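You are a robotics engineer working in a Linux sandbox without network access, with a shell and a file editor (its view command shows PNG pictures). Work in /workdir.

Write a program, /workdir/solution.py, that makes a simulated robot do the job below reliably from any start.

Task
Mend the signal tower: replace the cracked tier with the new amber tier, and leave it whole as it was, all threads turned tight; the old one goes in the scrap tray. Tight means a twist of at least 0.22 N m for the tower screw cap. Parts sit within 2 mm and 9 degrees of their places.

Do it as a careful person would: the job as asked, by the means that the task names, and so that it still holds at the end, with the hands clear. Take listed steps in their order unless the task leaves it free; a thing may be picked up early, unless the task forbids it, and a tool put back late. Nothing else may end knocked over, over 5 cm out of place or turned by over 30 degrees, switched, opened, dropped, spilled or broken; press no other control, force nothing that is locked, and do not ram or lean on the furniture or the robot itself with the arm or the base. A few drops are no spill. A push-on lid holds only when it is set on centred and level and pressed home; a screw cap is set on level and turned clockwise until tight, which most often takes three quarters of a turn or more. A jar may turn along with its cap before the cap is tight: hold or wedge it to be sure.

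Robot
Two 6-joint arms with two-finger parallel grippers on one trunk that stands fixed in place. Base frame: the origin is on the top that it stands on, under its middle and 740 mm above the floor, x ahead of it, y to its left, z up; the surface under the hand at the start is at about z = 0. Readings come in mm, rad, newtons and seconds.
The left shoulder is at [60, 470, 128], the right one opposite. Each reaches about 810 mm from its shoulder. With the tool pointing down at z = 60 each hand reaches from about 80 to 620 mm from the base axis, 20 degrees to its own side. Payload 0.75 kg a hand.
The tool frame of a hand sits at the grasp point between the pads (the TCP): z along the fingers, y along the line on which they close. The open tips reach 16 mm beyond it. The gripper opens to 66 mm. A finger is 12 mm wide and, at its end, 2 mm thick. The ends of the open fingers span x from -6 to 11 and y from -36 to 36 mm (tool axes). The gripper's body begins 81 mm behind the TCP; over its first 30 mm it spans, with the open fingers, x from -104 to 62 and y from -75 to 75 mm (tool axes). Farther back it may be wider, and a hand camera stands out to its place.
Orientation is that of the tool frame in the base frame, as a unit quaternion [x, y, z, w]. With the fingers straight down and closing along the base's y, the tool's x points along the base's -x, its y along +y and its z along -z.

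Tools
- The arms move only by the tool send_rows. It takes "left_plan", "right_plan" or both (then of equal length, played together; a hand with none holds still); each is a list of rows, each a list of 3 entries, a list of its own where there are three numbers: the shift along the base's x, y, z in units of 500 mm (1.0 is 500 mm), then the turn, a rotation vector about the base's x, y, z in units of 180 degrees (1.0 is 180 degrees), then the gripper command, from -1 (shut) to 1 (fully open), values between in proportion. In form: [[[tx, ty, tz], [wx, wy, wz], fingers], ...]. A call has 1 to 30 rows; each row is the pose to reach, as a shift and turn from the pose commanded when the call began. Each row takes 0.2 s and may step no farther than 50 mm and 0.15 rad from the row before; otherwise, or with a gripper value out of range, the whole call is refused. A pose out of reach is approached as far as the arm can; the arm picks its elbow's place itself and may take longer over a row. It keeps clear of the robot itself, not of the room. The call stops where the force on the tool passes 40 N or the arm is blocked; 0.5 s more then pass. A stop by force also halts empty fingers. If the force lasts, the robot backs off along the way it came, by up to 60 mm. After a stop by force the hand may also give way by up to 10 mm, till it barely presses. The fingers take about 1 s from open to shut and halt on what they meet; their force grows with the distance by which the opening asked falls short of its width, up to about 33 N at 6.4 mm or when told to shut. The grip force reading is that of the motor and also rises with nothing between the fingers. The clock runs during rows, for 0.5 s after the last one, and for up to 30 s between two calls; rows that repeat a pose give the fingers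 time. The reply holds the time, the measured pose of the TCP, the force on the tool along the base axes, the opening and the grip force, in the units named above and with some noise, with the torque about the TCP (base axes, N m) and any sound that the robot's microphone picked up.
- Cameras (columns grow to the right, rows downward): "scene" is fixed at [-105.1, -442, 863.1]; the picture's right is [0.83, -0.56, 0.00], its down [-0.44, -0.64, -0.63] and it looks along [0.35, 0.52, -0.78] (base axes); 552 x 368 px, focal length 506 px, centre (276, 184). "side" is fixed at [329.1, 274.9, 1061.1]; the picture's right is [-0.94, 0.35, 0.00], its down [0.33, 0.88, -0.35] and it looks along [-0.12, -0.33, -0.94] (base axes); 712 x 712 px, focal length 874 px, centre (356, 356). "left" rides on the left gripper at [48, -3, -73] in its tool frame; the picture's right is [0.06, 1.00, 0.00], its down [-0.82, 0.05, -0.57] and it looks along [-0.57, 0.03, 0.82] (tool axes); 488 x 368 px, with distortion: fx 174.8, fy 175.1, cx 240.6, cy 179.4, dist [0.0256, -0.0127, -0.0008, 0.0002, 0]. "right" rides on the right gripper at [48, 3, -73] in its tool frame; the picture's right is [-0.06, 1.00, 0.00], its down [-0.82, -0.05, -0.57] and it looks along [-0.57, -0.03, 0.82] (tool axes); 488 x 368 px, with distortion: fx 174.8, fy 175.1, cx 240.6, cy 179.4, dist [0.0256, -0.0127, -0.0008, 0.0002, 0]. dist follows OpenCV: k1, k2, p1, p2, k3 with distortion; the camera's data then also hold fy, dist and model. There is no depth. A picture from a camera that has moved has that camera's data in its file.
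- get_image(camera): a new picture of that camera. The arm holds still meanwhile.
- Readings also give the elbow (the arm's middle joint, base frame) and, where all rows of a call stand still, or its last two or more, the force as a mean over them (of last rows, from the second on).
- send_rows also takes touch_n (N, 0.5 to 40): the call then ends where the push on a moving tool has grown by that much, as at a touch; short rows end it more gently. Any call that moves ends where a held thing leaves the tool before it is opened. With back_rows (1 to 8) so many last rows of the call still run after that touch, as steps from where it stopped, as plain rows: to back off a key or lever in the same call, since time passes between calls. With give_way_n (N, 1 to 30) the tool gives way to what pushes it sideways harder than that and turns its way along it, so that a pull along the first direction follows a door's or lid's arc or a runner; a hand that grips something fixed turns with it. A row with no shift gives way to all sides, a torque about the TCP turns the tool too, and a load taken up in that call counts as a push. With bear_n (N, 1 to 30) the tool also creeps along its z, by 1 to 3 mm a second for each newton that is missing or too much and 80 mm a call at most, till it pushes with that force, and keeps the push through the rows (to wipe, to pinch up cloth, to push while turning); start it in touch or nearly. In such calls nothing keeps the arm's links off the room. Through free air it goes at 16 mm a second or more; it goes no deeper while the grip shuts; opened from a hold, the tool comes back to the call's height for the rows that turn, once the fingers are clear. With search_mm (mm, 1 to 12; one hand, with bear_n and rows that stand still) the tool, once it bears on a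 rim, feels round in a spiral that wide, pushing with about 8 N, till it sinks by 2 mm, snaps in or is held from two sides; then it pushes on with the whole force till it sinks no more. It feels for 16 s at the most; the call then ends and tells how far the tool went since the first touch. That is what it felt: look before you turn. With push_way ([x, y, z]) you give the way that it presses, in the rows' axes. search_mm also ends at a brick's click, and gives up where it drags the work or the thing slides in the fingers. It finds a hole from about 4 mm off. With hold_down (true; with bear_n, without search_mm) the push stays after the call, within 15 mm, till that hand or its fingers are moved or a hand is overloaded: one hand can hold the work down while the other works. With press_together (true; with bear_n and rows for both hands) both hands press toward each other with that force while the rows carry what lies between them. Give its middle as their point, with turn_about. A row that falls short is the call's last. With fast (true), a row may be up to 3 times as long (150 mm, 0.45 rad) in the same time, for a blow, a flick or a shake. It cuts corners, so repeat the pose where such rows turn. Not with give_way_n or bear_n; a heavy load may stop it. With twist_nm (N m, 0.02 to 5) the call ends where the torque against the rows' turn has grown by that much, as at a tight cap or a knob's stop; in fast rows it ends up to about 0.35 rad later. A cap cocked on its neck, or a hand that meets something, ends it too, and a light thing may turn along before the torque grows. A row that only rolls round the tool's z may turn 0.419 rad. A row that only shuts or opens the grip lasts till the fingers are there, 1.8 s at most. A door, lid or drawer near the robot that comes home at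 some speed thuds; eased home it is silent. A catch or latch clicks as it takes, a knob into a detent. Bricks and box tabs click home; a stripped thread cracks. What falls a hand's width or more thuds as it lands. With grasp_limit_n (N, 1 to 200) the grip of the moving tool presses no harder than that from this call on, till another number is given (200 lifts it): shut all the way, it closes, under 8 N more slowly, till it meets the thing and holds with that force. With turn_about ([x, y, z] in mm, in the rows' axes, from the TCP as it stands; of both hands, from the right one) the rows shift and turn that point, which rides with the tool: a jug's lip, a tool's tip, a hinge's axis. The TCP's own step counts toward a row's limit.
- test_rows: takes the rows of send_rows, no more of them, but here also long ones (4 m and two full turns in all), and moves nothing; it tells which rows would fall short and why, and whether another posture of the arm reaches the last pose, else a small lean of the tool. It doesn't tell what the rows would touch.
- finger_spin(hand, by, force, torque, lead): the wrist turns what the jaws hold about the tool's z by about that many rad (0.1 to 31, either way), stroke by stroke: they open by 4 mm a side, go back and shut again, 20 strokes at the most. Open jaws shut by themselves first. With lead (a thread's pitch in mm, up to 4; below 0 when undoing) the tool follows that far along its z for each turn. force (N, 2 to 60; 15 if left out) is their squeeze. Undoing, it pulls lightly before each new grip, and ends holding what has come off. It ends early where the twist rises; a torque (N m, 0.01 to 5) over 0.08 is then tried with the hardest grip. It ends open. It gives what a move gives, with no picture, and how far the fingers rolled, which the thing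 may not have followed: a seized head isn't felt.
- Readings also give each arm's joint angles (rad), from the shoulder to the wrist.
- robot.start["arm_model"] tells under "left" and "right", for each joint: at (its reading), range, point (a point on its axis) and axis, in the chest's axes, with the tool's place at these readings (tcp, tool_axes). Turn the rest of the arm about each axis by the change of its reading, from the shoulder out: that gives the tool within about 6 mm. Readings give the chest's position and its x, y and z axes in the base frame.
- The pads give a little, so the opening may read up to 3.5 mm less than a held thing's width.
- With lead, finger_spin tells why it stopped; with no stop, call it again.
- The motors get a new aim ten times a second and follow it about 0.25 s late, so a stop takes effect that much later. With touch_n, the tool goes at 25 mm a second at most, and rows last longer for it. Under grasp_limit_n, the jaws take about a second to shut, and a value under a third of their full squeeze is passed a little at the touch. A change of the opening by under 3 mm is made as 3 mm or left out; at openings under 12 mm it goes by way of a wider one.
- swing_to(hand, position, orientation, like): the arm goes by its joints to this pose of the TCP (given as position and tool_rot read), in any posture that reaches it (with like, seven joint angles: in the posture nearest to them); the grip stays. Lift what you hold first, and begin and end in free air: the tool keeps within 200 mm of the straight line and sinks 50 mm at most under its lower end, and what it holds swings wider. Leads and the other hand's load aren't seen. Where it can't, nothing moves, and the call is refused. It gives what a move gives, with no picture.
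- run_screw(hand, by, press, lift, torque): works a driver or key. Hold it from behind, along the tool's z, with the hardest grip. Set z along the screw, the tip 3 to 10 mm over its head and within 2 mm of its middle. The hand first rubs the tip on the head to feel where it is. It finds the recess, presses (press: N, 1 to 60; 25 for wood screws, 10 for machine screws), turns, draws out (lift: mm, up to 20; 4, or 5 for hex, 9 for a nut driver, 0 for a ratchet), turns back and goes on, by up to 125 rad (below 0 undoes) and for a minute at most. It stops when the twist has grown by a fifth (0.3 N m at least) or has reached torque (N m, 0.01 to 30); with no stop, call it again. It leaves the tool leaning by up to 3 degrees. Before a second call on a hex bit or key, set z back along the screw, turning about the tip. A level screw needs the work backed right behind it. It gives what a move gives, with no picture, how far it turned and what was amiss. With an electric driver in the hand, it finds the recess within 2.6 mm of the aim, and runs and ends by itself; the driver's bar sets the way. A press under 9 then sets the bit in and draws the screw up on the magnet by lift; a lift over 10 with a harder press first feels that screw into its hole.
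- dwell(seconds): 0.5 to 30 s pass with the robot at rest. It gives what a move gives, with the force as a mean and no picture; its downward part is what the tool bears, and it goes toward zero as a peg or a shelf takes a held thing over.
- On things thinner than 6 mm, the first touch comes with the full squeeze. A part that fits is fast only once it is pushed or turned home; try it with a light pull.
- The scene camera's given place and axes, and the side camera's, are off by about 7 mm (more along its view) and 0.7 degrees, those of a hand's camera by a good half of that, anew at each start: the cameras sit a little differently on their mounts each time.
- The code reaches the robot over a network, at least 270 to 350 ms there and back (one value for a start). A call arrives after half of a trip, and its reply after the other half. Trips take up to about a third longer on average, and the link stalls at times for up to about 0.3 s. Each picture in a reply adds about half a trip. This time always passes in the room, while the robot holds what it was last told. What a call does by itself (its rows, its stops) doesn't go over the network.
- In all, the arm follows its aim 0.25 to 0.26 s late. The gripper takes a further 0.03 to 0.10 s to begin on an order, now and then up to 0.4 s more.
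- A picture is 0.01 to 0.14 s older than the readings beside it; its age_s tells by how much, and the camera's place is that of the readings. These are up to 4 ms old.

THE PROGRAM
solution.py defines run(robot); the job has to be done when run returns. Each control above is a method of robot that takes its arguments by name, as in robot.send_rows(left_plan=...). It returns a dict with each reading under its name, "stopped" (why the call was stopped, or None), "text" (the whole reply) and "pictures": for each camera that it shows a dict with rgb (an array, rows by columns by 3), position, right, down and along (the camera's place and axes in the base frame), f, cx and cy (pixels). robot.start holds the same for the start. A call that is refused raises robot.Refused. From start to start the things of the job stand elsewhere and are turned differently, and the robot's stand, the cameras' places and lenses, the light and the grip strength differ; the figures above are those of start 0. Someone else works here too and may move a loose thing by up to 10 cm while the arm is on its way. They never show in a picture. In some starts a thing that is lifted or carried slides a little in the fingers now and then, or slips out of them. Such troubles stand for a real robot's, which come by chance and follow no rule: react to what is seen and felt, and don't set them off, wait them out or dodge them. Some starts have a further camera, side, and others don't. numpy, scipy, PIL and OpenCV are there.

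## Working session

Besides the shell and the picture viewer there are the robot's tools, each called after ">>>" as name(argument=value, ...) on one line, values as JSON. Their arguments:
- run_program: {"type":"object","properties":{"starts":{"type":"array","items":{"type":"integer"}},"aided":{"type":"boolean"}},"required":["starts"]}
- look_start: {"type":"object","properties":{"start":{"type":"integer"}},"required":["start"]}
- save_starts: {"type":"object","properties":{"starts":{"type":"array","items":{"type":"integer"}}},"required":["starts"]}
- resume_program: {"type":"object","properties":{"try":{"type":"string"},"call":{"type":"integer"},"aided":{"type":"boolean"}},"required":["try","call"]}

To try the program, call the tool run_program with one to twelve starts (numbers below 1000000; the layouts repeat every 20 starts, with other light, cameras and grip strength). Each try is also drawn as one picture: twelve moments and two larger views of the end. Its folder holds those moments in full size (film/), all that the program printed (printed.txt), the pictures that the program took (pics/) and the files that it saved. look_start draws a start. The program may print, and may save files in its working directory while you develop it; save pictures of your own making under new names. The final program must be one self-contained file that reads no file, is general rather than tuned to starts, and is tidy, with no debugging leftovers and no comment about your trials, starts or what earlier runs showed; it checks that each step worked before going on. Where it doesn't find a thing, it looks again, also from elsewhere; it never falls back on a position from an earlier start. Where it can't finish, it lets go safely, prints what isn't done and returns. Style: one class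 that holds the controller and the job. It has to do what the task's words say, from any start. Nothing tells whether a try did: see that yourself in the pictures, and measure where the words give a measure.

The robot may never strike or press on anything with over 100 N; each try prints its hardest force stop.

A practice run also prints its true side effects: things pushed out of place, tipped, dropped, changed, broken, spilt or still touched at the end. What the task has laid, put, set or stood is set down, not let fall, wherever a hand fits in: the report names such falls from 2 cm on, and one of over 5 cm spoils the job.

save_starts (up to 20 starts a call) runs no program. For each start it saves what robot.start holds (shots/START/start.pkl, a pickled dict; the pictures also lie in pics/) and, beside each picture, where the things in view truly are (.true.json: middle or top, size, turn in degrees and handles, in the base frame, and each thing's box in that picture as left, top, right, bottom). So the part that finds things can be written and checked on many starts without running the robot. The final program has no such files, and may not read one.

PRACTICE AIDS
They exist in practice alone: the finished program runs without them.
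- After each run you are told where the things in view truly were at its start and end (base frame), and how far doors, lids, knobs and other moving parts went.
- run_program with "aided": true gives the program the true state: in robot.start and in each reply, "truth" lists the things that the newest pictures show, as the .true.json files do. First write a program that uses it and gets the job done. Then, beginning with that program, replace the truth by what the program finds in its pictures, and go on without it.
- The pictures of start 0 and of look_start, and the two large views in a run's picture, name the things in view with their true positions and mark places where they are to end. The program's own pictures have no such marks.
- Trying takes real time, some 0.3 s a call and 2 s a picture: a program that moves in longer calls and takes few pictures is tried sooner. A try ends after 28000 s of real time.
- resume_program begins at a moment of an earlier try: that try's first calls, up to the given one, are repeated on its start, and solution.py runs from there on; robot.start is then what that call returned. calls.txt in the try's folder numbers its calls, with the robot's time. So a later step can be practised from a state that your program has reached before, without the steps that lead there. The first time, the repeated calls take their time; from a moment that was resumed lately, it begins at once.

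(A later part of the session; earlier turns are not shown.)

```bash
cd /workdir; cat dev/src/e_find.py
```

```text
    # ------------------------------------------------------------------ finding things by colour

    @staticmethod
    def tints(view):
        """For each pixel its redness, yellowness and lightness, as logarithms relative to the table."""
        logs = np.log((view.image + 8) / (TABLE_COLOUR + 8))
        return logs[..., 0] - logs[..., 1], logs[..., 1] - logs[..., 2], logs.mean(-1)

    def colour_map(self, view, colour):
        """How surely each pixel has this colour, from 0 to 1."""
        if colour not in view.maps:
            red, yellow, light = self.tints(view)
            view.maps.update(
                red=ramp(red, 0.25, 0.6) * ramp(red - 2 * yellow, 0.2, 0.5),
                amber=ramp(yellow, 0.2, 0.5) * ramp(red, 0, 0.12),
                green=ramp(-red, 0.2, 0.5) * ramp(yellow, -0.05, 0.1),
                white=ramp(light - 1.5 * (red + yellow), 0.25, 0.5) * ramp(-red - yellow, 0.06, 0.15),
                dark=ramp(-light, 0.45, 0.9) * ramp(-np.abs(red) - np.abs(yellow), -0.6, -0.4))
        return view.maps[colour]

    def match(self, view, pattern, places, yaws=None):
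        """How well a pattern fits at each place, turned by yaws or else toward the camera.

        A pattern lists groups of points with the colour that they have, or lack.
        """
        yaws = bearing(view.pose[:3, 3] - places) if yaws is None else yaws
        along, across = circle(1, 0, yaws)[..., None, :], circle(1, 0, yaws + np.pi / 2)[..., None, :]
        score = 1.0
        for points, colour, present in pattern:
            world = places[..., None, :] + points[:, :1] * along + points[:, 1:2] * across + points[:, 2:] * UP
            share = self.sample(self.colour_map(view, colour) * view.open, self.project(view, world)).mean(-1)
            score = score * (share if present else 1 - share)
        return score

    @staticmethod
    def band(foot):
        """Points on the half of a tier's coloured band that faces along x."""
        return np.vstack([circle(RADIUS, foot + z, np.linspace(-0.8, 0.8, 4)) for z in (18, 32)])

    def part_patterns(self, name):
        """What a loose part looks like from afar, each with a weight: standing, upside down and lying."""
        colour, ring = COLOUR[name], np.arange(6) * 60 * DEG
        if name == "cap":
            alone = [(circle(38, 0, np.linspace(-1.8, 1.8, 7)), colour, False),
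                     (circle(36, 18, np.linspace(1.6, 2 * np.pi - 1.6, 6)), colour, False)]
            return [(1, [(circle(17, 15, ring), colour, True)] + alone),
                    (0.7, [(circle(6, 30, ring), colour, True), (circle(52, 26, ring), colour, False)])]
        side = [(self.band(0), colour, True), (circle(38, 25, [-1.9, -1.3, 1.3, 1.9]), colour, False)]
        return [(1, side + [(circle(13, 46, ring), "dark", True)]),
                (0.7, side + [(circle(13, 46, ring), colour, False), (circle(45, 0, [-0.5, 0, 0.5]), colour, False)]),
                (0.7, [(circle(6, 48, ring), colour, True), (circle(50, 26, YAWS[::2]), colour, False),
                       (circle(62, 26, YAWS[::2]), colour, False)])]

    def agreed_scores(self, scores):
        """The mean of the two best views, each allowed to be a cell off."""
        kernel = np.ones((3, 3), np.uint8)
        eased = [0.3 * score + 0.7 * cv2.dilate(score, kernel) for score in np.float32(scores)]
        return np.sort(eased, axis=0)[-2:].mean(0)

    @staticmethod
    def peak(scores):
        """The place on the table where the scores are highest, and the score there."""
        scores = cv2.GaussianBlur(np.float32(scores), (0, 0), 0.8)
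        return GRID[np.unravel_index(np.argmax(scores), scores.shape)].astype(float), float(scores.max())

    @staticmethod
    def distances(place):
        return np.linalg.norm(GRID[..., :2] - place[:2], axis=-1)

    def find_tower(self, views):
        """The tower's pose, roughly: its place by the stack's colours, its yaw by the plate's edges."""
        pattern = [(self.band(self.seat(name)), COLOUR[name], True) for name in self.stack[:-1]]
        found = [self.peak(self.match(view, pattern, GRID)) for view in views]
        place = max(found, key=lambda item: item[1])[0]
        sure = [(view, spot) for view, (spot, score) in zip(views, found)
                if score > 0.15 and np.linalg.norm(spot - place) < 90]
        if not sure:
            return None
        yaws, votes = np.arange(60) * 6 * DEG, np.zeros(60)
        shifts = np.mgrid[-10:11:2.5, -10:11:2.5, -8:9:4].reshape(3, -1).T
        for (view, spot), index in itertools.product(sure, range(60)):
            pose = upright(spot, yaws[index])
            edges = self.tower_outline(carry(np.linalg.inv(pose), view.pose[:3, 3]))
            votes[index] += self.edge_scores(view, pose, edges, shifts).max()
        return upright(sure[0][1], yaws[np.argmax(votes)])

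    def find_tray(self, views):
        """The tray's pose: the rectangle of its size that is reddest inside and least so around."""
        offsets = np.stack(np.meshgrid(*[np.arange(-34, 35) * CELL] * 2, indexing="ij"), -1)
        best = (None, 0.7)
        for view in views:
            layers = np.dstack([self.colour_map(view, "red") * view.open, view.open])
            layers = self.sample(layers, self.project(view, GRID + TRAY[2] / 2 * UP))
            for yaw in np.arange(0, 180, 6) * DEG:
                beyond = np.max(np.abs(offsets @ turn(yaw * UP)[:2, :2]) - TRAY[:2], axis=-1)
                sums = [cv2.filter2D(layers, -1, zone / zone.sum(), borderType=cv2.BORDER_CONSTANT)
                        for zone in (ramp(-beyond, -6, 6), ramp(beyond, 6, 18) * (beyond < 34))]
                inside, around = (both[..., 0] / np.maximum(both[..., 1], 0.6) for both in sums)
                place, score = self.peak(inside - around)
                if score > best[1]:
                    best = (upright(place, yaw), score)
        return best[0]

    def beyond_tray(self, places):
        """How far places lie outside the tray's walls."""
        return np.max(np.abs(carry(np.linalg.inv(self.tray), places)[..., :2]) - TRAY[:2], axis=-1)

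    def bare_table(self, view):
        """The cells of the map that this view shows as bare: wide, smooth and of the table's colour."""
        red, yellow, light = (cv2.GaussianBlur(tint, (0, 0), 1.2) for tint in self.tints(view))
        slope = np.hypot(*np.gradient(light)) + np.hypot(*np.gradient(red + yellow))
        plain = (slope < 0.035) & (np.abs(red) < 0.12) & (np.abs(yellow) < 0.2) & (light > -0.9) & (view.open > 0)
        plain = cv2.morphologyEx(np.uint8(plain), cv2.MORPH_OPEN, np.ones((3, 3), np.uint8))
        labels = cv2.connectedComponents(plain, connectivity=4)[1]
        sizes = np.bincount(labels.ravel())
        warmth = np.bincount(labels.ravel(), (red + yellow).ravel()) / np.maximum(sizes, 1)
        table = (sizes > 400) & (warmth > np.where(sizes > 6000, -0.08, -0.03))
        bare = np.float32(table[labels] & (plain > 0) & (red + yellow > -0.13))
        return self.sample(bare, self.project(view, GRID)) > 0.5

    # ------------------------------------------------------------------ calibration

    def sight_tower(self, view, doubt):
        """Fit the tower in a view where it may be doubt mm off, and correct that camera by it."""
        middle = self.tower[:3, 3] + 60 * UP
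        sight = unit(middle - view.pose[:3, 3])
        sideways = unit(np.cross(sight, UP))
        shifts = np.mgrid[-1:1:49j, -1:1:49j].reshape(2, -1).T @ [sideways, np.cross(sideways, sight)] * doubt
        fit = self.register(view, self.tower_outline, self.tower, [40, 40, 40, 0.07, 0.07, 0.07], shifts,
                            (5, 3, 2, 2) if doubt > 10 else (3, 2, 2))
        if fit.quality < 0.5:
            return False
        if view.camera in HANDS:
            arm = self.arms[view.camera]
            depth = 0.012 * (self.tower[:3, 3] + self.stack_top() * UP - view.pose[:3, 3])
            fit.covariance[:3, :3] += np.outer(depth, depth)
            fit.pose, fit.joints, fit.eye = np.linalg.inv(view.pose) @ fit.pose, view.joints, view.pose
            elsewhere = [old for old in arm.sightings if np.abs(old.joints - view.joints).max() > 8 * DEG]
            arm.sightings = elsewhere + [fit]
            self.calibrate()
            view.pose = self.forward(arm, view.joints + arm.offsets) @ arm.mount
        else:
            view.pose = moved(view.pose, 0, swing(fit.pose[:3, 3] + 60 * fit.pose[:3, 2] - view.pose[:3, 3], sight))
            self.fixed_cameras[view.camera] = view.pose
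        return True

    def calibrate(self):
        """Fit the joints' offsets, the cameras' mounts and the tower's place to all sightings.

        Each arm's newest sighting counts most, so that the model is best where the arm now is.
        """
        arms = list(self.arms.values())
        spread = np.r_[[1.5 * DEG] * 6, [0.8] * 3, [0.4 * DEG] * 3]
        weights = {}
        for arm in arms:
            for fit in arm.sightings:
                lever = np.eye(6)
                lever[:3, 3:] = np.cross(np.eye(3), fit.eye[:3, 3] - self.tower[:3, 3])
                slack = np.repeat((0.2, 0.1 * DEG) if fit is arm.sightings[-1] else (1.5, 0.3 * DEG), 3)
                weights[id(fit)] = np.linalg.inv(np.linalg.cholesky(fit.covariance + lever * slack ** 2 @ lever.T))

        def misses(values):
            self.tower = upright((*values[:2], 0), values[2])
            terms = []
            for arm, errors in zip(arms, values[3:].reshape(2, 12)):
                arm.errors, arm.offsets = errors.copy(), errors[:6].copy()
                if arm.sightings:
                    arm.mount = moved(arm.rough_mount, errors[6:9], errors[9:])
                terms.append(errors / spread)
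                for fit in arm.sightings:
                    seen = self.forward(arm, fit.joints + arm.offsets) @ arm.mount @ fit.pose
                    terms.append(weights[id(fit)] @ gap(self.tower, seen))
            return np.concatenate(terms)

        values = np.r_[self.tower[:2, 3], bearing(self.tower[:3, 0]), arms[0].errors, arms[1].errors]
        misses(least_squares(misses, values, x_scale=np.r_[1, 1, DEG, spread, spread], max_nfev=5).x)
```

```bash
cd /workdir; cat dev/src/f_plan.py
```

```text
    # ------------------------------------------------------------------ surveying the table

    def set_up(self):
        """Find the tower, and calibrate both arms on it."""
        for arm in self.arms.values():
            self.park(arm)
        self.tower = self.find_tower([self.look(camera) for camera in [*self.fixed_cameras, *HANDS]])
        if self.tower is None:
            self.tower = self.find_tower(self.look_around())
        if self.tower is None:
            raise RuntimeError("the tower is not to be seen")
        for arm in self.arms.values():
            self.park(arm)
            self.sight_tower(self.look(arm.name), 70)
        for arm in self.arms.values():
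            for slant, height in ((-40, 300), (40, 270), (0, 290), (-70, 290), (70, 290)):
                if len(arm.sightings) < 3:
                    yaw = bearing(self.tower[:3, 3] - arm.shoulder) + arm.side * slant * DEG
                    self.travel(arm, pointing_down(self.tower[:3, 3] + circle(-100, height, yaw), yaw))
                    self.sight_tower(self.look(arm.name), 25 if arm.sightings else 50)
            if len(arm.sightings) < 2:
                raise RuntimeError(f"the {arm.name} camera cannot make out the tower")

    def look_around(self):
        """Views of the table from further places."""
        views = []
        for arm in self.arms.values():
            for x, y, yaw in ((330, 220, 140), (260, 100, 180), (150, 260, 30), (230, 330, -120)):
                self.travel(arm, pointing_down((x, arm.side * y, 330), -arm.side * yaw * DEG, 8 * DEG))
                views.append(self.look(arm.name))
        return views

    def survey(self, thorough=False):
        """With the hands aside, look with every camera; map the bare table and find the tray."""
        views = self.look_around() if thorough else []
        for arm in self.arms.values():
            if not arm.parked:
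                self.park(arm)
        for camera in HANDS:
            views.append(self.look(camera))
            self.sight_tower(views[-1], 15)
        for camera, pose in self.fixed_cameras.items():
            view = self.look(camera)
            if pose is not None or self.sight_tower(view, 35):
                views.append(view)
        self.bare = np.any([self.bare_table(view) for view in views], axis=0)
        self.views = views
        tray = self.find_tray(views)
        if tray is not None:
            self.tray = tray
        elif self.tray is None and thorough:
            raise RuntimeError("the scrap tray is not to be seen")
        elif self.tray is None:
            self.survey(thorough=True)

    def shows_on_rod(self, name):
        seat = self.seat(name)
        points = circle(12, seat + 8, YAWS[::4]) if name == "cap" else self.band(seat + 2)
        scores = [self.match(view, [(points, COLOUR[name], True)], self.tower[:3, 3]) for view in self.views]
        return np.sort(scores)[-2:].mean() > 0.4

    def search_table(self, name):
        """The likeliest place of a loose part in the survey's views, and its score.

        A part that plainly stands somewhere is not looked for in other postures.
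        """
        bare, beyond = np.float32(self.bare), self.beyond_tray(GRID)
        odds = 1 - cv2.blur(bare, (7, 7))
        odds *= (self.distances(self.tower[:3, 3]) > 2 * RADIUS - 10) & (np.abs(beyond) > 12)
        if name != "cracked":
            odds *= np.where(beyond < 0, 0.5, 1)
        if name == "cap":
            odds *= ramp(cv2.blur(bare, (33, 33)), 0.15, 0.5) * (self.distances(np.zeros(3)) > 65)
        for other, pose in self.poses.items():
            if other != name and other not in self.stack:
                alike = COLOUR[other] == COLOUR[name]
                odds *= np.where(self.distances(rest_of(other, pose)[0]) > 35, 1, 0 if alike else 0.5)
        for place in self.false_leads:
            odds *= 1 - 0.7 * (self.distances(place) < 25)
        if name in self.poses:
            odds *= 1 - 0.4 * ramp(self.distances(self.poses[name][:3, 3]), 20, 250)
        found = [self.peak(weight * odds * self.agreed_scores([self.match(view, pattern, GRID) for view in self.views]))
                 for weight, pattern in self.part_patterns(name)]
        return found[0] if found[0][1] > 0.33 else max(found, key=lambda item: item[1])

    def locate(self, name):
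        """Tell whether a part is on the tower, in the tray or on the table, and note its pose."""
        for thorough in (False, True):
            if thorough or not self.views:
                self.survey(thorough)
            below = self.stack[:LEVEL[name]]
            vacant = len(below) == LEVEL[name] and self.stack[len(below):] in ([], [name])
            if vacant and self.shows_on_rod(name):
                self.stack, self.poses[name] = below + [name], self.seat_pose(name)
                return "tower"
            if vacant:
                self.stack = below
            place, score = self.search_table(name)
            if score > (0.12 if thorough else 0.2):
                in_tray = self.beyond_tray(place) < 0
                _, yaw, tip = rest_of(name, self.poses.get(name, np.eye(4)))
                self.poses[name] = resting(name, place + in_tray * TRAY_FLOOR * UP, yaw, tip)
                return "tray" if in_tray else "table"
        raise RuntimeError(f"the {name} part is not to be seen")

    def seat_pose(self, name):
        return self.tower @ frame(self.seat(name) * UP)

    # ------------------------------------------------------------------ planning

    @staticmethod
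    def signed_distance(taken):
        outside, inside = (cv2.distanceTransform(np.uint8(cells), cv2.DIST_L2, 5) for cells in (~taken, taken))
        return CELL * np.minimum(outside - inside, 100)

    def map_room(self, name):
        """For each cell, the distance to the low things, to the tall ones and to anything at all.

        A wide patch that is not bare is taken for a slope that rises away from the robot, as the
        leaflet does, and is mapped for every 10 mm of height.
        """
        def wider_than(width, cells):
            disc = cv2.getStructuringElement(cv2.MORPH_ELLIPSE, (width // CELL | 1,) * 2)
            return cv2.morphologyEx(np.uint8(cells), cv2.MORPH_OPEN, disc) > 0

        labels = cv2.connectedComponents(np.uint8(~wider_than(20, ~self.bare)), connectivity=4)[1]
        taken = labels != 1 + np.argmax(np.bincount(labels.ravel(), minlength=2)[1:])
        known = ((self.beyond_tray(GRID) < 25) | (self.distances(self.tower[:3, 3]) < 80)
                 | (self.distances(rest_of(name, self.poses[name])[0]) < 55) | (self.distances(np.zeros(3)) < 70))
        low = wider_than(28, taken & ~known)
        wide, tall = np.uint8(wider_than(100, low) | wider_than(180, ~wider_than(100, ~low))), []
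        for z in range(0, 280, 10):
            shifted = [cv2.warpAffine(wide, np.array([[1, 0, dy], [0, 1, dx]]), wide.shape[::-1])
                       for dx, dy, _ in circle(0.7 * z / CELL, 0, [-0.35, 0, 0.35])]
            tall.append(self.signed_distance(np.any(shifted, axis=0) & (wide > 0)))
        return SimpleNamespace(low=self.signed_distance(low), tall=np.array(tall),
                               free=self.signed_distance(taken | known))

    def clearance(self, room, tools, at_tower):
        """The least distance between the hand, at each tool pose, and what stands around."""
        points = HAND_POINTS @ np.swapaxes(tools[..., :3, :3], -1, -2) + tools[..., None, :3, 3]
        x, y, z = np.moveaxis(points, -1, 0)
        cells = np.clip(np.round((points - GRID[0, 0])[..., :2] / CELL).astype(int), 0, np.array(GRID.shape[:2]) - 1)
        cells = cells[..., 0], cells[..., 1]
        layers = np.clip(z // 10, 0, len(room.tall) - 1).astype(int)
        gaps = [np.maximum(room.low[cells] + 12, z - 50), room.tall[(layers, *cells)] + 12,
                np.maximum(np.abs(self.beyond_tray(points)), z - TRAY[2]),
                np.maximum(np.hypot(x, y) - 48, z - 100), np.hypot(x + 0.3 * np.maximum(z - 90, 0), y) - 30]
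        gaps += [np.hypot(x - arm.shoulder[0], y - arm.shoulder[1]) - 75 for arm in self.arms.values()]
        gaps.append(np.where((z < 8) & (HAND_POINTS[:, 2] < -20), 0, np.inf))
        if not at_tower:
            off_axis = np.hypot(x - self.tower[0, 3], y - self.tower[1, 3])
            gaps += [np.maximum(off_axis - RADIUS, z - self.stack_top()), np.maximum(off_axis - 4, z - ROD_TOP)]
        return np.min(gaps, axis=(0, -1))

    @staticmethod
    def viewpoints(tools):
        """For grasps, the poses above and a little behind them from which the part is measured."""
        poses = tools.copy()
        poses[..., :3, 3] += 58 * UP + 25 * np.cross(UP, unit(tools[..., :3, 1] * [1, 1, 0]))
        return poses

    def effort(self, arm, room, name, tools, at_tower):
        """How awkward it is for an arm to take or leave a part at each tool pose; infinite if impossible."""
        lifted = tools.copy()
        lifted[..., 2, 3] += ROD_TOP + 6 - self.seat(name) if at_tower else 15
        stretch, heading = self.stretch(arm, lifted), np.abs(self.heading(arm, tools))
        lean = np.arccos(np.clip(-tools[..., 2, 2], -1, 1))
        limit = MAX_STRETCH if at_tower else EASY_STRETCH
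        possible = ((0.3 < stretch) & (stretch < limit) & (heading < MAX_HEADING) & (lean < 50 * DEG)
                    & (self.bend(arm, tools) > 25 * DEG) & (self.bend(arm, lifted) < MAX_BEND - 4 * DEG)
                    & (arm.side * tools[..., 1, 3] > -140))
        slowness = 0
        if at_tower and name == "cap":
            needed, sweep = self.cap_style(arm)
            possible &= (np.abs(lean - needed) < DEG) & (heading < sweep)
            slowness = MAX_HEADING / sweep
        room_left = np.zeros(possible.shape)
        room_left[possible] = np.minimum(self.clearance(room, tools[possible], at_tower),
                                         self.clearance(room, self.viewpoints(tools[possible]), at_tower))
        cost = (6 * ramp(stretch, 0.93, 0.99) ** 2 + 3 * ramp(-stretch, -0.5, -0.3)
                + 12 * ramp(-room_left, -32, -5) ** 2 + ramp(heading, 60 * DEG, MAX_HEADING) ** 2
                + (lean / (26 * DEG)) ** 2 + slowness)
        for failed in self.failed_grasps:
            cost += 2 * np.all(np.abs(tools - failed)[..., :3, :] < (0.3, 0.3, 0.3, 25), axis=(-1, -2))
        return np.where(room_left > 5, cost, np.inf)

    def efforts(self, room, name, tools, at_tower=False):
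        return np.array([self.effort(arm, room, name, tools, at_tower) for arm in self.arms.values()])

    def spots(self, room):
        """Free places on the table to stand a part on, as frames in all yaws, with what speaks against each."""
        places, free = GRID[::5, ::5].reshape(-1, 3), room.free[::5, ::5].ravel()
        away = np.linalg.norm(places - self.tower[:3, 3], axis=1)
        cost = 4 * ramp(-free, -90, -45) ** 2 + (away / 200) ** 2 + 2 * ramp(-places[:, 0], -100, 0)
        best = np.argsort(np.where(free > 42, cost, np.inf))[:min(160, np.sum(free > 42))]
        if not len(best):
            raise RuntimeError("there is no free place on the table")
        return np.array([[upright(place, yaw) for yaw in YAWS] for place in places[best]]), cost[best, None]

    @staticmethod
    def grasps(name):
        """Grasps from above in a standing part's own frame, for all yaws and leans."""
        leans = LEANS[:2] if name == "cap" else LEANS
        return np.array([[pointing_down(GRASP_HEIGHT[name] * UP, yaw, lean) for lean in leans] for yaw in YAWS])

    @staticmethod
    def slanted_grasps(name, tip):
        """Grasps with the fingertips, in the own frame of a tipped part, that close along its y axis."""
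        grasps = []
        for facing, slant in itertools.product((0, np.pi), SLANTS):
            axes = turn([0, -tip * np.pi / 2, 0]) @ pointing_down((0, 0, 0), facing, slant)[:3, :3]
            contact = (HEIGHT[name] / 2 - 5 * np.sign(round(axes[2, 2], 3))) * UP
            grasps.append(frame(contact - axes @ (3, 0, 11), axes))
        return np.array(grasps)

    @staticmethod
    def cheapest(costs):
        return np.unravel_index(np.argmin(costs), costs.shape)

    def plan(self, name, target):
        """The next leg of a part's way: the arm, its grasp and the part's goal.

        A part that one grasp cannot bring to its target is first stood on the table, turned as suits.
        """
        room, source, grasps = self.map_room(name), self.poses[name], self.grasps(name)
        spots, drawbacks = self.spots(room)
        stops = self.efforts(room, name, spots[:, :1, None] @ grasps)
        takes = self.efforts(room, name, source @ grasps, name in self.stack)
        if name not in self.stack and (rest_of(name, source)[2] or not np.isfinite(takes.min())):
            return self.plan_rescue(name, room, stops.min((0, 2, 3))[:, None])
        end = moved(self.tray, TRAY_FLOOR * UP) if target == "tray" else self.seat_pose(name)
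        leaves = self.efforts(room, name, end @ grasps, target != "tray")
        any_yaw, best_yaws = name == "cap" or target == "tray", np.argmin(leaves, 1)
        if any_yaw:
            leaves = leaves.min(1, keepdims=True)
        stops = np.stack([np.roll(stops, -steps, 2) for steps in range(len(YAWS))]).transpose(2, 0, 1, 3, 4)
        detours = (stops + takes).min((2, 3, 4)) + (stops + leaves).min((2, 3, 4)) + drawbacks
        if target != "table" and (takes + leaves).min() < detours.min() + 5:
            side, yaw, lean = self.cheapest(takes + leaves)
            goal = moved(end, 0, any_yaw * (YAWS[best_yaws[side, lean]] - YAWS[yaw]) * UP)
        elif np.isfinite(detours.min()):
            spot = self.cheapest(detours)
            side, yaw, lean = self.cheapest(stops[spot] + takes)
            goal, target = spots[spot], "table"
        else:
            raise RuntimeError(f"no arm can bring the {name} part where it belongs")
        return SimpleNamespace(arm=self.arms[HANDS[side]], grasp=grasps[yaw, lean], goal=goal, target=target, rest=None)

    def plan_rescue(self, name, room, standing):
        """A leg for a part that fell over or stands in a bad place; standing is the effort at each spot.

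        Taken with the fingers slanted one way and left with them slanted the other, it turns by a quarter.
        """
        source, (spots, drawbacks) = self.poses[name], self.spots(room)
        place, yaw, tip = rest_of(name, source)
        rests = [resting(name, np.zeros(3), 0, tipped) for tipped in range(3)]

        def efforts(frames, tipped, grasps):
            return self.efforts(room, name, frames @ rests[tipped] @ grasps[:, None, None])

        onward = [standing + drawbacks]
        for tipped in range(1, tip + 1):
            grasps = self.slanted_grasps(name, tipped)
            leaves = (efforts(spots, tipped - 1, grasps) + onward[-1]).min((2, 3), keepdims=True)
            onward.append((efforts(spots, tipped, grasps) + leaves).min((0, 1)) + drawbacks + 5)
        grasps, tips = self.slanted_grasps(name, tip), [max(tip - 1, 0), tip]
        starts = np.array([[upright(place, yaw + turned) for turned in ([0] if tip == 1 else YAWS)]])
        takes = efforts(starts, tip, grasps)[:, :, 0]
        leaves = np.array([efforts(spots, tipped, grasps) + onward[tipped] for tipped in tips])
        costs = leaves + takes.min(-1)[..., None, None]
        if not np.isfinite(costs.min()):
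            raise RuntimeError(f"no arm can take the {name} part where it has come to rest")
        kind, side, grasp, spot, turned = self.cheapest(costs)
        spin = np.linalg.inv(starts[0, np.argmin(takes[side, grasp])] @ rests[tip]) @ source
        rest = rests[tips[kind]] @ spin
        return SimpleNamespace(arm=self.arms[HANDS[side]], grasp=np.linalg.inv(spin) @ grasps[grasp],
                               goal=spots[spot, turned] @ rest, target="table", rest=rest)

    def handy_spot(self, arm):
        """A pose on the table where the arm can leave the part that it holds."""
        room = self.map_room(arm.held)
        spots, drawbacks = self.spots(room)
        goals = spots if arm.rest is None else spots @ arm.rest
        costs = self.effort(arm, room, arm.held, self.holding(arm, goals), False) + drawbacks
        if not np.isfinite(costs.min()):
            raise RuntimeError(f"there is no place in reach for the {arm.held} part")
        return goals[self.cheapest(costs)]
```

```bash
cd /workdir; cat dev/src/g_job.py
```

```text
    # ------------------------------------------------------------------ taking and leaving parts

    def inspect(self, arm, name, grasp):
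        """Measure a part from close by, and note its pose."""
        self.travel_near(arm, self.viewpoints(self.poses[name] @ grasp))
        view = self.look(arm.name)
        if name in self.stack:
            self.sight_tower(view, 10)
            fit = self.register(view, self.part_outline(name), self.seat_pose(name),
                                [1, 1, 5, 0.4 * DEG, 0.4 * DEG, 1e-4], np.arange(-3, 14)[:, None] * UP)
        else:
            fit = self.fit_loose(view, name)
        place, yaw, tip = rest_of(name, fit.pose)
        key = 0 if name == "cap" or tip else self.key_yaw(view, fit.pose)
        if fit.quality < 0.5 or key is None or not self.looks_right(view, name, fit.pose):
            self.false_leads.append(rest_of(name, self.poses[name])[0])
            raise RuntimeError(f"the {name} part is not where it was")
        self.poses[name] = resting(name, place, yaw + key, tip)

    def travel_near(self, arm, goal):
        """Go to a pose, directly where the hand is over the same part already."""
        miss = gap(goal, self.tool(arm))
        if np.linalg.norm(miss[:2]) > 45 or np.linalg.norm(miss[3:]) > 20 * DEG:
            return self.travel(arm, goal)
        if miss[2] > 10:
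            self.move(arm, at_height(self.tool(arm), goal[2, 3]))
        self.move(arm, goal)

    def close_on(self, arm, name, tool):
        for tolerance in (3, 3, 4, 7):
            self.settle(arm, tool)
            if np.linalg.norm(gap(self.within_reach(arm, tool), self.tool(arm))[:3]) < tolerance:
                break
        else:
            raise RuntimeError(f"the fingers did not get round the {name} part")
        self.grip(arm, -1)
        if not 48 < self.reading(arm, "grip_width") < 57:
            raise RuntimeError(f"the fingers did not close on the {name} part")

    def take(self, arm, name, grasp):
        """Grip a measured part and lift it clear."""
        pose = self.poses[name]
        tool = pose @ grasp
        self.move(arm, moved(tool, (HEIGHT[name] + 30 - GRASP_HEIGHT[name]) * UP))
        self.move(arm, tool, 10)
        self.close_on(arm, name, tool)
        arm.grip = np.linalg.inv(self.tool(arm)) @ pose
        if name in self.stack:
            if name == "cap":
                self.unscrew(arm)
            self.stack.remove(name)
        arm.held = name
        self.rise(arm)

    @staticmethod
    def holding(arm, pose):
        """The tool pose that has the held part at pose."""
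        return pose @ np.linalg.inv(arm.grip)

    def let_go(self, arm, name):
        self.poses[name] = resting(name, *rest_of(name, self.tool(arm) @ arm.grip))
        arm.held = None
        self.grip(arm, 1)

    def stand(self, arm, goal):
        """Lower the held part till it rests at goal, and let go."""
        self.travel_near(arm, self.holding(arm, moved(goal, 45 * UP)))
        self.look(arm.name)
        self.move(arm, self.holding(arm, moved(goal, 10 * UP)), 10)
        arm.drag = self.push(arm)
        self.feel(arm, self.holding(arm, moved(goal, -9 * UP)))
        self.let_go(arm, arm.held)
        self.rise(arm)

    def look_down(self, arm, goal, radius):
        """Look straight down past the held part. Gives the view and the cells that it shows round goal."""
        place = rest_of(arm.held, goal)[0]
        yaw = bearing(self.holding(arm, goal)[:3, 1]) - np.pi / 2
        self.travel(arm, self.aloft(arm, pointing_down(place + circle(48, TRAVEL_HEIGHT, yaw), yaw)))
        view = self.look(arm.name)
        return view, (self.distances(place) < radius) & (self.sample(view.open, self.project(view, GRID)) > 0.99)

    def put_on_table(self, arm, goal):
        for _ in range(4):
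            view, site = self.look_down(arm, goal, RADIUS + 12)
            if np.sum(self.bare_table(view) & site) >= 0.6 * site.sum():
                break
            self.bare &= ~site
            goal = self.handy_spot(arm)
        self.stand(arm, goal)

    def put_in_tray(self, arm, goal):
        for _ in range(3):
            view, site = self.look_down(arm, goal, 55)
            if np.sum(self.sample(self.colour_map(view, "red"), self.project(view, GRID))[site]) >= 0.8 * site.sum():
                return self.stand(arm, goal)
            self.survey()
            goal = frame(self.tray[:3, 3] + TRAY_FLOOR * UP, goal[:3, :3])
        raise RuntimeError("the scrap tray is not where it was")

    def foot(self, arm):
        """The height of the held part's foot."""
        return (self.tool(arm) @ arm.grip)[2, 3]

    def sight_both(self, arm):
        """Measure the held part and the tower in one picture."""
        view = self.look(arm.name)
        if not view.grip_seen:
            raise RuntimeError(f"the {arm.held} part sits badly in the fingers")
        self.sight_tower(view, 10)

    def thread_on_rod(self, arm, goal):
        """Bring the held part's hole over the rod and onto it."""
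        def tool_for(foot):
            return self.holding(arm, frame(self.tower[:3, 3] + foot * UP, goal[:3, :3]))

        self.travel(arm, tool_for(ROD_TOP + 26))
        self.sight_both(arm)
        self.move(arm, tool_for(ROD_TOP + 10), 10)
        arm.drag = self.push(arm)
        self.sight_both(arm)
        self.settle(arm, tool_for(ROD_TOP + 5))
        entered = ROD_TOP - (3 if arm.held == "cap" else 8)
        for search in (False, True):
            if search:
                down = (-self.read_pose(arm)[:3, :3] @ self.tool(arm)[2, :3]).tolist()
                self.send(arm, [arm.command] * 3, bear_n=8, search_mm=5, push_way=down)
            if self.foot(arm) < entered or self.feel(arm, tool_for(ROD_TOP - 12)) > 2:
                self.sight_both(arm)
            if self.foot(arm) < entered:
                return
        raise RuntimeError(f"the {arm.held} part did not find the rod")

    def seat_tier(self, arm, goal):
        """Lower the held tier down the rod, twisting it a little if its slot misses the key below."""
        seat = frame(self.seat_pose(arm.held)[:3, 3], goal[:3, :3])
        for twist in np.array([0, -5, 5, -10, 10]) * DEG:
            self.move(arm, self.holding(arm, moved(seat, 12 * UP, twist * UP)), 6, free=False)
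            arm.drag = np.clip(self.push(arm), arm.drag, arm.drag + 4)
            self.feel(arm, self.holding(arm, moved(seat, -8 * UP, twist * UP)))
            if self.foot(arm) < seat[2, 3] + 4.3:
                return

    def put_on_tower(self, arm, goal):
        """Put the held part on the rod and home, and check that it sits."""
        name = arm.held
        self.thread_on_rod(arm, goal)
        if name == "cap":
            self.screw_on(arm)
        else:
            self.seat_tier(arm, goal)
        self.let_go(arm, name)
        self.stack.append(name)
        self.inspect(arm, name, np.linalg.inv(arm.grip))
        miss = gap(self.poses[name], self.seat_pose(name))
        if abs(miss[2]) > 2.5 or (name != "cap" and abs(miss[5]) > 6 * DEG):
            raise RuntimeError(f"the {name} part does not sit home")

    # ------------------------------------------------------------------ the cap's thread

    def cap_style(self, arm):
        """The hand's lean on the cap, and half the angle of its strokes.

        Far from its shoulder the hand has to lean outward, which leaves it only short strokes.
        """
        tool = self.seat_pose("cap") @ pointing_down(GRASP_HEIGHT["cap"] * UP, 0)
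        return (LEANS[1], 60 * DEG) if self.stretch(arm, tool) > EASY_STRETCH - 0.01 else (0, MAX_HEADING)

    def regrip_cap(self, arm, heading, turns_open):
        """Open, roll to a heading and grip the cap anew, in its middle."""
        self.grip(arm, 1)
        foot = self.seat_pose("cap")[:3, 3] + THREAD_PITCH * np.clip(turns_open, 0, THREAD_TURNS) * UP
        yaw = bearing(foot - arm.shoulder) + heading
        tool = pointing_down(foot + GRASP_HEIGHT["cap"] * UP, yaw, self.cap_style(arm)[0])
        self.close_on(arm, "cap", tool)
        arm.grip = np.linalg.inv(self.tool(arm)) @ upright(foot, bearing((tool @ arm.grip)[:3, 0]))

    def turn_cap(self, arm, angle, **options):
        """Turn the gripped cap anticlockwise along its thread. Tells the turns made and why they ended."""
        start, up = self.heading(arm, self.tool(arm)), self.tool(arm)[2, :3]
        if up[2] < -np.cos(3 * DEG):
            up = -UP
        steps = np.linspace(0, angle, int(abs(angle) / (8 * DEG)) + 2)[1:, None] * up
        stopped = self.send(arm, [arm.command @ frame(THREAD_PITCH * step / (2 * np.pi), turn(step))
                                  for step in steps], **options)
        return (self.heading(arm, self.tool(arm)) - start) / (2 * np.pi), stopped

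    def unscrew(self, arm):
        """Turn the cap anticlockwise, stroke by stroke, till a light pull lifts it off its thread."""
        sweep, turns = self.cap_style(arm)[1], 0
        for _ in range(int(6 * np.pi / sweep) + 2):
            turns += self.turn_cap(arm, sweep - self.heading(arm, self.tool(arm)))[0]
            if turns > THREAD_TURNS - 0.1:
                self.feel(arm, moved(self.tool(arm), 8 * UP))
            if self.foot(arm) > self.seat("cap") + THREAD_PITCH * THREAD_TURNS + 3.5:
                return
            self.regrip_cap(arm, -sweep, turns)
        raise RuntimeError("the cap does not come off")

    def twist(self, arm):
        """The torque about the true vertical that resists a clockwise turn."""
        return self.reading(arm, "wrist_torque") @ self.read_pose(arm)[:3, :3] @ self.tool(arm)[2, :3]

    def screw_on(self, arm):
        """Turn the cap clockwise, stroke by stroke, till it has run down its thread; then tighten it."""
        arm.held, sweep, turns_open, running = None, self.cap_style(arm)[1], THREAD_TURNS, []
        angle = min(120 * DEG, self.heading(arm, self.tool(arm)) + sweep)
        if self.tool(arm)[2, 3] - self.foot(arm) < GRASP_HEIGHT["cap"] - 2.5:
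            angle = 0
        for _ in range(int(6 * np.pi / sweep) + 3):
            turns, stopped = self.turn_cap(arm, -angle, twist_nm=0.15)
            turns_open += turns
            if angle and not stopped:
                running.append(self.twist(arm))
            if turns_open < -1 or (turns_open < 1 and "torque" in (stopped or "")):
                self.regrip_cap(arm, 30 * DEG, turns_open)
                if self.tighten(arm, np.clip(min(running, default=0.07), 0.04, 0.15)):
                    return
            self.regrip_cap(arm, sweep, turns_open)
            angle = 2 * sweep
        raise RuntimeError("the cap does not get tight")

    def tighten(self, arm, friction):
        """Turn on in small steps till the twist, less the wrist's friction, is well above tight."""
        most = 0
        for _ in range(20):
            self.turn_cap(arm, -3 * DEG)
            most = max(most, self.twist(arm) - friction)
            if most > 1.7 * TIGHT:
                break
        return most > 1.15 * TIGHT

    # ------------------------------------------------------------------ the job

    def carry_once(self, name, target):
        """Take a part and make one leg of its way. Tells where it was left."""
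        for _ in range(5):
            plan, before = self.plan(name, target), self.poses[name]
            self.attempt = before @ plan.grasp
            self.inspect(plan.arm, name, plan.grasp)
            change = gap(self.poses[name], before)
            if np.linalg.norm(change[:3]) < 12 and np.linalg.norm(change[3:]) < 10 * DEG:
                break
        else:
            raise RuntimeError(f"the {name} part keeps moving")
        plan.arm.rest = plan.rest
        self.take(plan.arm, name, plan.grasp)
        put = {"table": self.put_on_table, "tray": self.put_in_tray, "tower": self.put_on_tower}[plan.target]
        put(plan.arm, plan.goal)
        return plan.target

    def bring(self, name, target):
        """Bring a part to the table, the tray or the tower, trying again after each mishap."""
        trouble, self.false_leads, self.failed_grasps = f"the {name} part does not get to the {target}", [], []
        for _ in range(14):
            try:
                if self.locate(name) == target and target != "tower":
                    return
                if self.carry_once(name, target) == "tower":
                    return
            except (RuntimeError, self.robot.Refused) as error:
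                print(f"Trying again: {error}.")
                trouble = error
                self.failed_grasps.append(self.attempt)
                self.free_hands()
        raise RuntimeError(trouble)

    def free_hands(self):
        """Set down whatever is held, open the hands and lift them."""
        self.views = []
        for arm in self.arms.values():
            for action in (self.unload, self.unload, self.lower, self.withdraw):
                try:
                    action(arm)
                except (RuntimeError, self.robot.Refused) as error:
                    print(f"While freeing the {arm.name} hand: {error}.")

    def unload(self, arm):
        if arm.held:
            goal = self.handy_spot(arm)
            self.failed_grasps.append(self.holding(arm, goal))
            self.put_on_table(arm, goal)

    def lower(self, arm):
        """Lower a part that can be brought nowhere else till something bears it."""
        if arm.held:
            self.feel(arm, at_height(self.tool(arm), 15))

    def withdraw(self, arm):
        if arm.held:
            self.let_go(arm, arm.held)
        elif arm.fingers < 1:
            self.grip(arm, 1)
        if not arm.parked:
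            self.park(arm)

    def mend(self):
        steps = [("cap", "table", "unscrew the cap"), ("red", "table", "lift off the red tier"),
                 ("cracked", "tray", "lay the cracked tier in the scrap tray"),
                 ("amber", "tower", "fit the new amber tier"), ("red", "tower", "put the red tier back"),
                 ("cap", "tower", "screw the cap on tight"), ("cracked", "tray", "see the cracked tier in the tray")]
        try:
            self.set_up()
            self.locate("amber")
            while steps:
                self.bring(*steps[0][:2])
                steps.pop(0)
        except (RuntimeError, self.robot.Refused) as error:
            print(f"Stopped: {error}. Not done: {'; '.join(step[2] for step in steps)}.")
        self.free_hands()
        if not steps:
            print("The tower is mended, its cap is tight and the cracked tier is in the scrap tray.")


def run(robot):
    TowerMender(robot).mend()
```

```bash
cd /workdir; cat dev/m3.py; cat dev/build.sh; cat dev/harness.py; cat dev/sub.py; cat dev/brief.sh
```

```text
from m1 import *
def fit2(m,h,vs,rot,mix):
    S.CONTRAST['black']=mix
    v=copy.copy(vs[0][1]); v.image=np.mean([x[1].image for x in vs],axis=0); w=np.mean([x[2] for x in vs])
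    fingers=[(S.FINGER+[0,w/2,0])*[1,s,1] for s in (1,-1)]; q={}
    rg=m.register
    def reg(view,o,g,sp,sh,re): q['f']=rg(view,o,g,[8,8,8,rot,rot,rot],sh,re); return q['f']
    m.register=reg; m.find_mount(m.arms[h],v,fingers); del m.register
    return S.carry(q['f'].pose,np.array([0,0,8.])),q['f'].quality,np.degrees(S.gap(q['f'].pose,np.eye(4))[3:])
D=[]
for run in sorted(glob.glob('/workdir/runs/028_*')+glob.glob('/workdir/runs/024_*')+glob.glob('/workdir/runs/027_*')):
    m,V=views(run)
    for h in S.HANDS:
        for x in V[h]: x[1].open=V[h][0][1].open; x[1].image=x[1].image.astype(np.float32)
        vs=V[h]; row=[]
        gold=fit2(m,h,vs,.6*S.DEG,(-.7,-.3,.3))
        for rot,mix in ((1e-5,(-.33,-.33,-.33)),(.6*S.DEG,(-.33,-.33,-.33)),(.6*S.DEG,(-.7,-.3,.3)),(.6*S.DEG,(-1,-.3,.7))):
            for n in (2,4):
                p,q,r=fit2(m,h,vs[:n],rot,mix); row.append((np.linalg.norm(p-gold[0]),q))
        D.append(row)
        if max(x[0] for x in row)>1 or gold[1]<.95: print(run[-11:],h[0],gold[0].round(1),'%.2f'%gold[1],gold[2].round(1),' | '.join('%.1f q%.2f'%x for x in row))
D=np.array(D); print(D[...,0].mean(0),D[...,0].max(0),D[...,1].mean(0),D[...,1].min(0))
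cd /workdir
cat dev/src/[a-g]_*.py > solution.py
if [ "$1" != final ]; then echo "NOSIDE = ${1:-0}" >> solution.py; cat dev/harness.py >> solution.py; fi
python3 -m py_compile solution.py && wc -l solution.py


# ---- development harness
import pickle, time as _time, traceback, functools
np.set_printoptions(precision=1, suppress=True, linewidth=220)
_OUT = open('out.txt', 'w'); _D = {'depth': 0, 'n': 0, 'truth': {}, 'fit': 0}; _REC = []
def L(*a): print('  ' * _D['depth'] + ' '.join(str(x) for x in a), file=_OUT, flush=True)
class _Proxy:
    def __init__(s, robot):
        s.r = robot; s.Refused = robot.Refused; s.start = dict(robot.start); s.start['pictures'] = dict(s.start['pictures'])
        if NOSIDE: s.start['pictures'].pop('side', None)
        for t in robot.start.get('truth') or []: _D['truth'][t['name']] = t
    def __getattr__(s, k):
        f = getattr(s.r, k)
        def call(**kw):
            _D['n'] += 1
            r = f(**kw)
            for t in r.get('truth') or []: _D['truth'][t['name']] = t
            _D['t'] = r.get('time', _D.get('t'))
            _REC.append((k, kw, {a: b for a, b in r.items()}))
            opts = {a: b for a, b in kw.items() if a in ('twist_nm', 'search_mm', 'touch_n', 'bear_n')}
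            if r.get('stopped') or opts: L('#', _D['n'], k, opts, f"t{_D['t']}", 'STOP' if r.get('stopped') else '', r.get('stopped'), '|', ' '.join(l for l in r['text'].split('\n') if not l.startswith(('left_', 'right_', 'chest', 'time')))[:300])
            else:
                extra = [l for l in r['text'].split('\n') if 'sound' in l.lower() or 'heard' in l.lower()]
                if extra: L('#', _D['n'], 'SOUND', extra)
            return r
        return call
_N = {'cap': 'tower screw cap', 'red': 'red tier', 'cracked': 'cracked tier', 'amber': 'amber tier', 'green': 'green tier'}
def _tr(name):
    t = _D['truth'].get(_N[name])
    return '' if t is None else f"TRUE {t['centre'][:2]} z{t['foot_top_z'][0]} key{(t['yaw'] - 90 + 180) % 360 - 180:.0f} tilt{t['tilt']}"
def _p(P): return f"{P[:3, 3]} yaw{np.degrees(bearing(P[:3, 2 if abs(P[2, 2]) < .5 else 0])):.1f} tilt{np.degrees(np.arccos(np.clip(P[2, 2], -1, 1))):.1f}"
def _st(m, arm):
    T = m.tool(arm)
    return f"{arm.name[0]} {T[:3, 3]} h{np.degrees(m.heading(arm, T)):.0f} l{np.degrees(np.arccos(min(1, -T[2, 2]))):.1f} s{m.stretch(arm, T):.3f} F{m.reading(arm, 'contact_force')} Tz{m.reading(arm, 'wrist_torque')[2]:.2f} w{m.reading(arm, 'grip_width'):.1f}"
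def _wrap(name, after=None, nest=True):
    f = getattr(TowerMender, name)
    def g(m, *a, **kw):
        words = ' '.join(x if isinstance(x, str) else x.name for x in a if isinstance(x, str) or hasattr(x, 'shoulder'))
        if nest: L(f"> {name} {words} #{_D['n']} t{_D.get('t') or 0:.0f}"); _D['depth'] += 1
        try: r = f(m, *a, **kw)
        except Exception as e:
            if nest: L('EXC', repr(e))
            raise
        finally: _D['depth'] -= nest
        if after: L(' ' if nest else '', name, after(m, r, *a, **kw))
        return r
    setattr(TowerMender, name, g)
def _draw(m, v, pose, outline, txt):
    e = outline(carry(np.linalg.inv(pose), v.pose[:3, 3])); u = m.project(v, carry(pose, e[:, :3])); size = 300
    c = (u.min(0) + u.max(0)) / 2; h = max(np.ptp(u, axis=0)) / 2 + 8; k = size / (2 * h)
    A = np.array([[k, 0, -k * (c[0] - h)], [0, k, -k * (c[1] - h)]])
    im = cv2.warpAffine(np.clip(255 * (v.image[..., ::-1] / 255) ** .75, 0, 255).astype(np.uint8), A, (size, size), flags=cv2.INTER_CUBIC)
    for p, o in zip(u, m.sample(v.open, u)): cv2.circle(im, tuple(((A @ np.r_[p, 1]) * 8).astype(int).tolist()), 8, (255, 255, 0) if o > .99 else (255, 0, 255), -1, cv2.LINE_AA, 3)
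    cv2.putText(im, txt, (3, size - 6), 0, .45, (0, 255, 255), 1, cv2.LINE_AA)
    cv2.imwrite(f"fit{_D['fit']:03d}.jpg", im); _D['fit'] += 1
def _reg(m, r, view, outline, guess, *a, **kw):
    _draw(m, view, r.pose, outline, f"{_D['fit']} #{_D['n']} {view.camera} q{r.quality:.2f}")
    d = gap(r.pose, guess)
    return f"f{_D['fit'] - 1} {view.camera} {getattr(outline, '__name__', '')[:5]} q{r.quality:.2f} d{d[:3]} {np.degrees(d[3:])}"
def _miss(m, r, arm, goal, *a, **kw):
    d = gap(goal, m.tool(arm)); return f"#{_D['n']} {_st(m, arm)} miss{d[:3]}{np.degrees(d[3:])}" + (f" left {r:.1f} drag {arm.drag:.1f}" if r is not None else '')
for _n in ('set_up', 'survey', 'bring', 'take', 'stand', 'put_on_table', 'put_in_tray', 'put_on_tower', 'thread_on_rod', 'unscrew', 'screw_on', 'seat_tier', 'free_hands'): _wrap(_n)
_wrap('inspect', lambda m, r, arm, name, *a: f"{_p(m.poses[name])} {_tr(name)} tower {m.tower[:2, 3]}")
_wrap('register', _reg, False)
for _n in ('move', 'settle', 'feel'): _wrap(_n, _miss, False)
_wrap('turn_cap', lambda m, r, arm, angle, *a, **kw: f"#{_D['n']} {np.degrees(angle):.0f} made {360 * r[0]:.0f} {_st(m, arm)} twist {m.twist(arm):.2f} T{(100 * m.reading(arm, 'wrist_torque') @ m.read_pose(arm)[:3, :3])}", False)
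_wrap('grip', lambda m, r, arm, f: f"#{_D['n']} {f} {_st(m, arm)}", False)
_wrap('locate', lambda m, r, name: f"{name} {r} {_p(m.poses[name])} {_tr(name)}", False)
_wrap('search_table', lambda m, r, name: f"{name} {r[0]} {r[1]:.2f}", False)
_wrap('find_tray', lambda m, r, v: 'None' if r is None else _p(r), False)
_wrap('looks_right', lambda m, r, *a: r, False)
_wrap('anchor', lambda m, r, arm, pose: f"#{_D['n']} t{_D['t']} {_st(m, arm)} lag {np.degrees(m.lag(arm))}", False)
_wrap('key_yaw', lambda m, r, *a: 'None' if r is None else f"{np.degrees(wrap(r)):.1f}", False)
_wrap('check_held', lambda m, r, arm, view: f"{view.grip_seen} grip {arm.grip[:3, 3]} -> {_p(m.tool(arm) @ arm.grip)} {_tr(arm.held)}", False)
_wrap('plan', lambda m, r, name, t: f"{name} {r.arm.name} -> {r.target} {_p(r.goal)} from {_p(m.poses[name] @ r.grasp)}", False)
def run(robot):
    t0 = _time.process_time()
    try: TowerMender(_Proxy(robot)).mend()
    except Exception: traceback.print_exc(file=_OUT); print(traceback.format_exc()[-600:])
    print(f"calls {_D['n']} t {_D.get('t')} cpu {_time.process_time() - t0:.0f}")
    pickle.dump((robot.start, _REC), open('log.pkl', 'wb'))
def sub(p,*pairs):
    p='/workdir/dev/src/'+p if '/' not in p else p
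    s=open(p).read()
    for a,b in pairs:
        assert s.count(a)==1,(p,a,s.count(a))
        s=s.replace(a,b)
    open(p,'w').write(s)
def between(p,a,b,new):
    p='/workdir/dev/src/'+p if '/' not in p else p
    s=open(p).read(); i=s.index(a); j=s.index(b,i+1) if b else len(s)
    open(p,'w').write(s[:i]+new+s[j:])
# brief.sh run [from-pattern]
f=$(ls -d /workdir/runs/$1*)/out.txt
awk -v p="$2" 'p==""||$0~p{on=1} on' $f | grep -v -E '^ +(move|key_yaw|find_tray|search_table) |> survey|> (take|stand|put_on_tower)' | sed -E 's/^ +//; s/\[ +/[/g; s/ +\]/]/g; s/ +/ /g; s/register/reg/; s/<lamb|outli/part/' | cut -c1-${3:-170}
```

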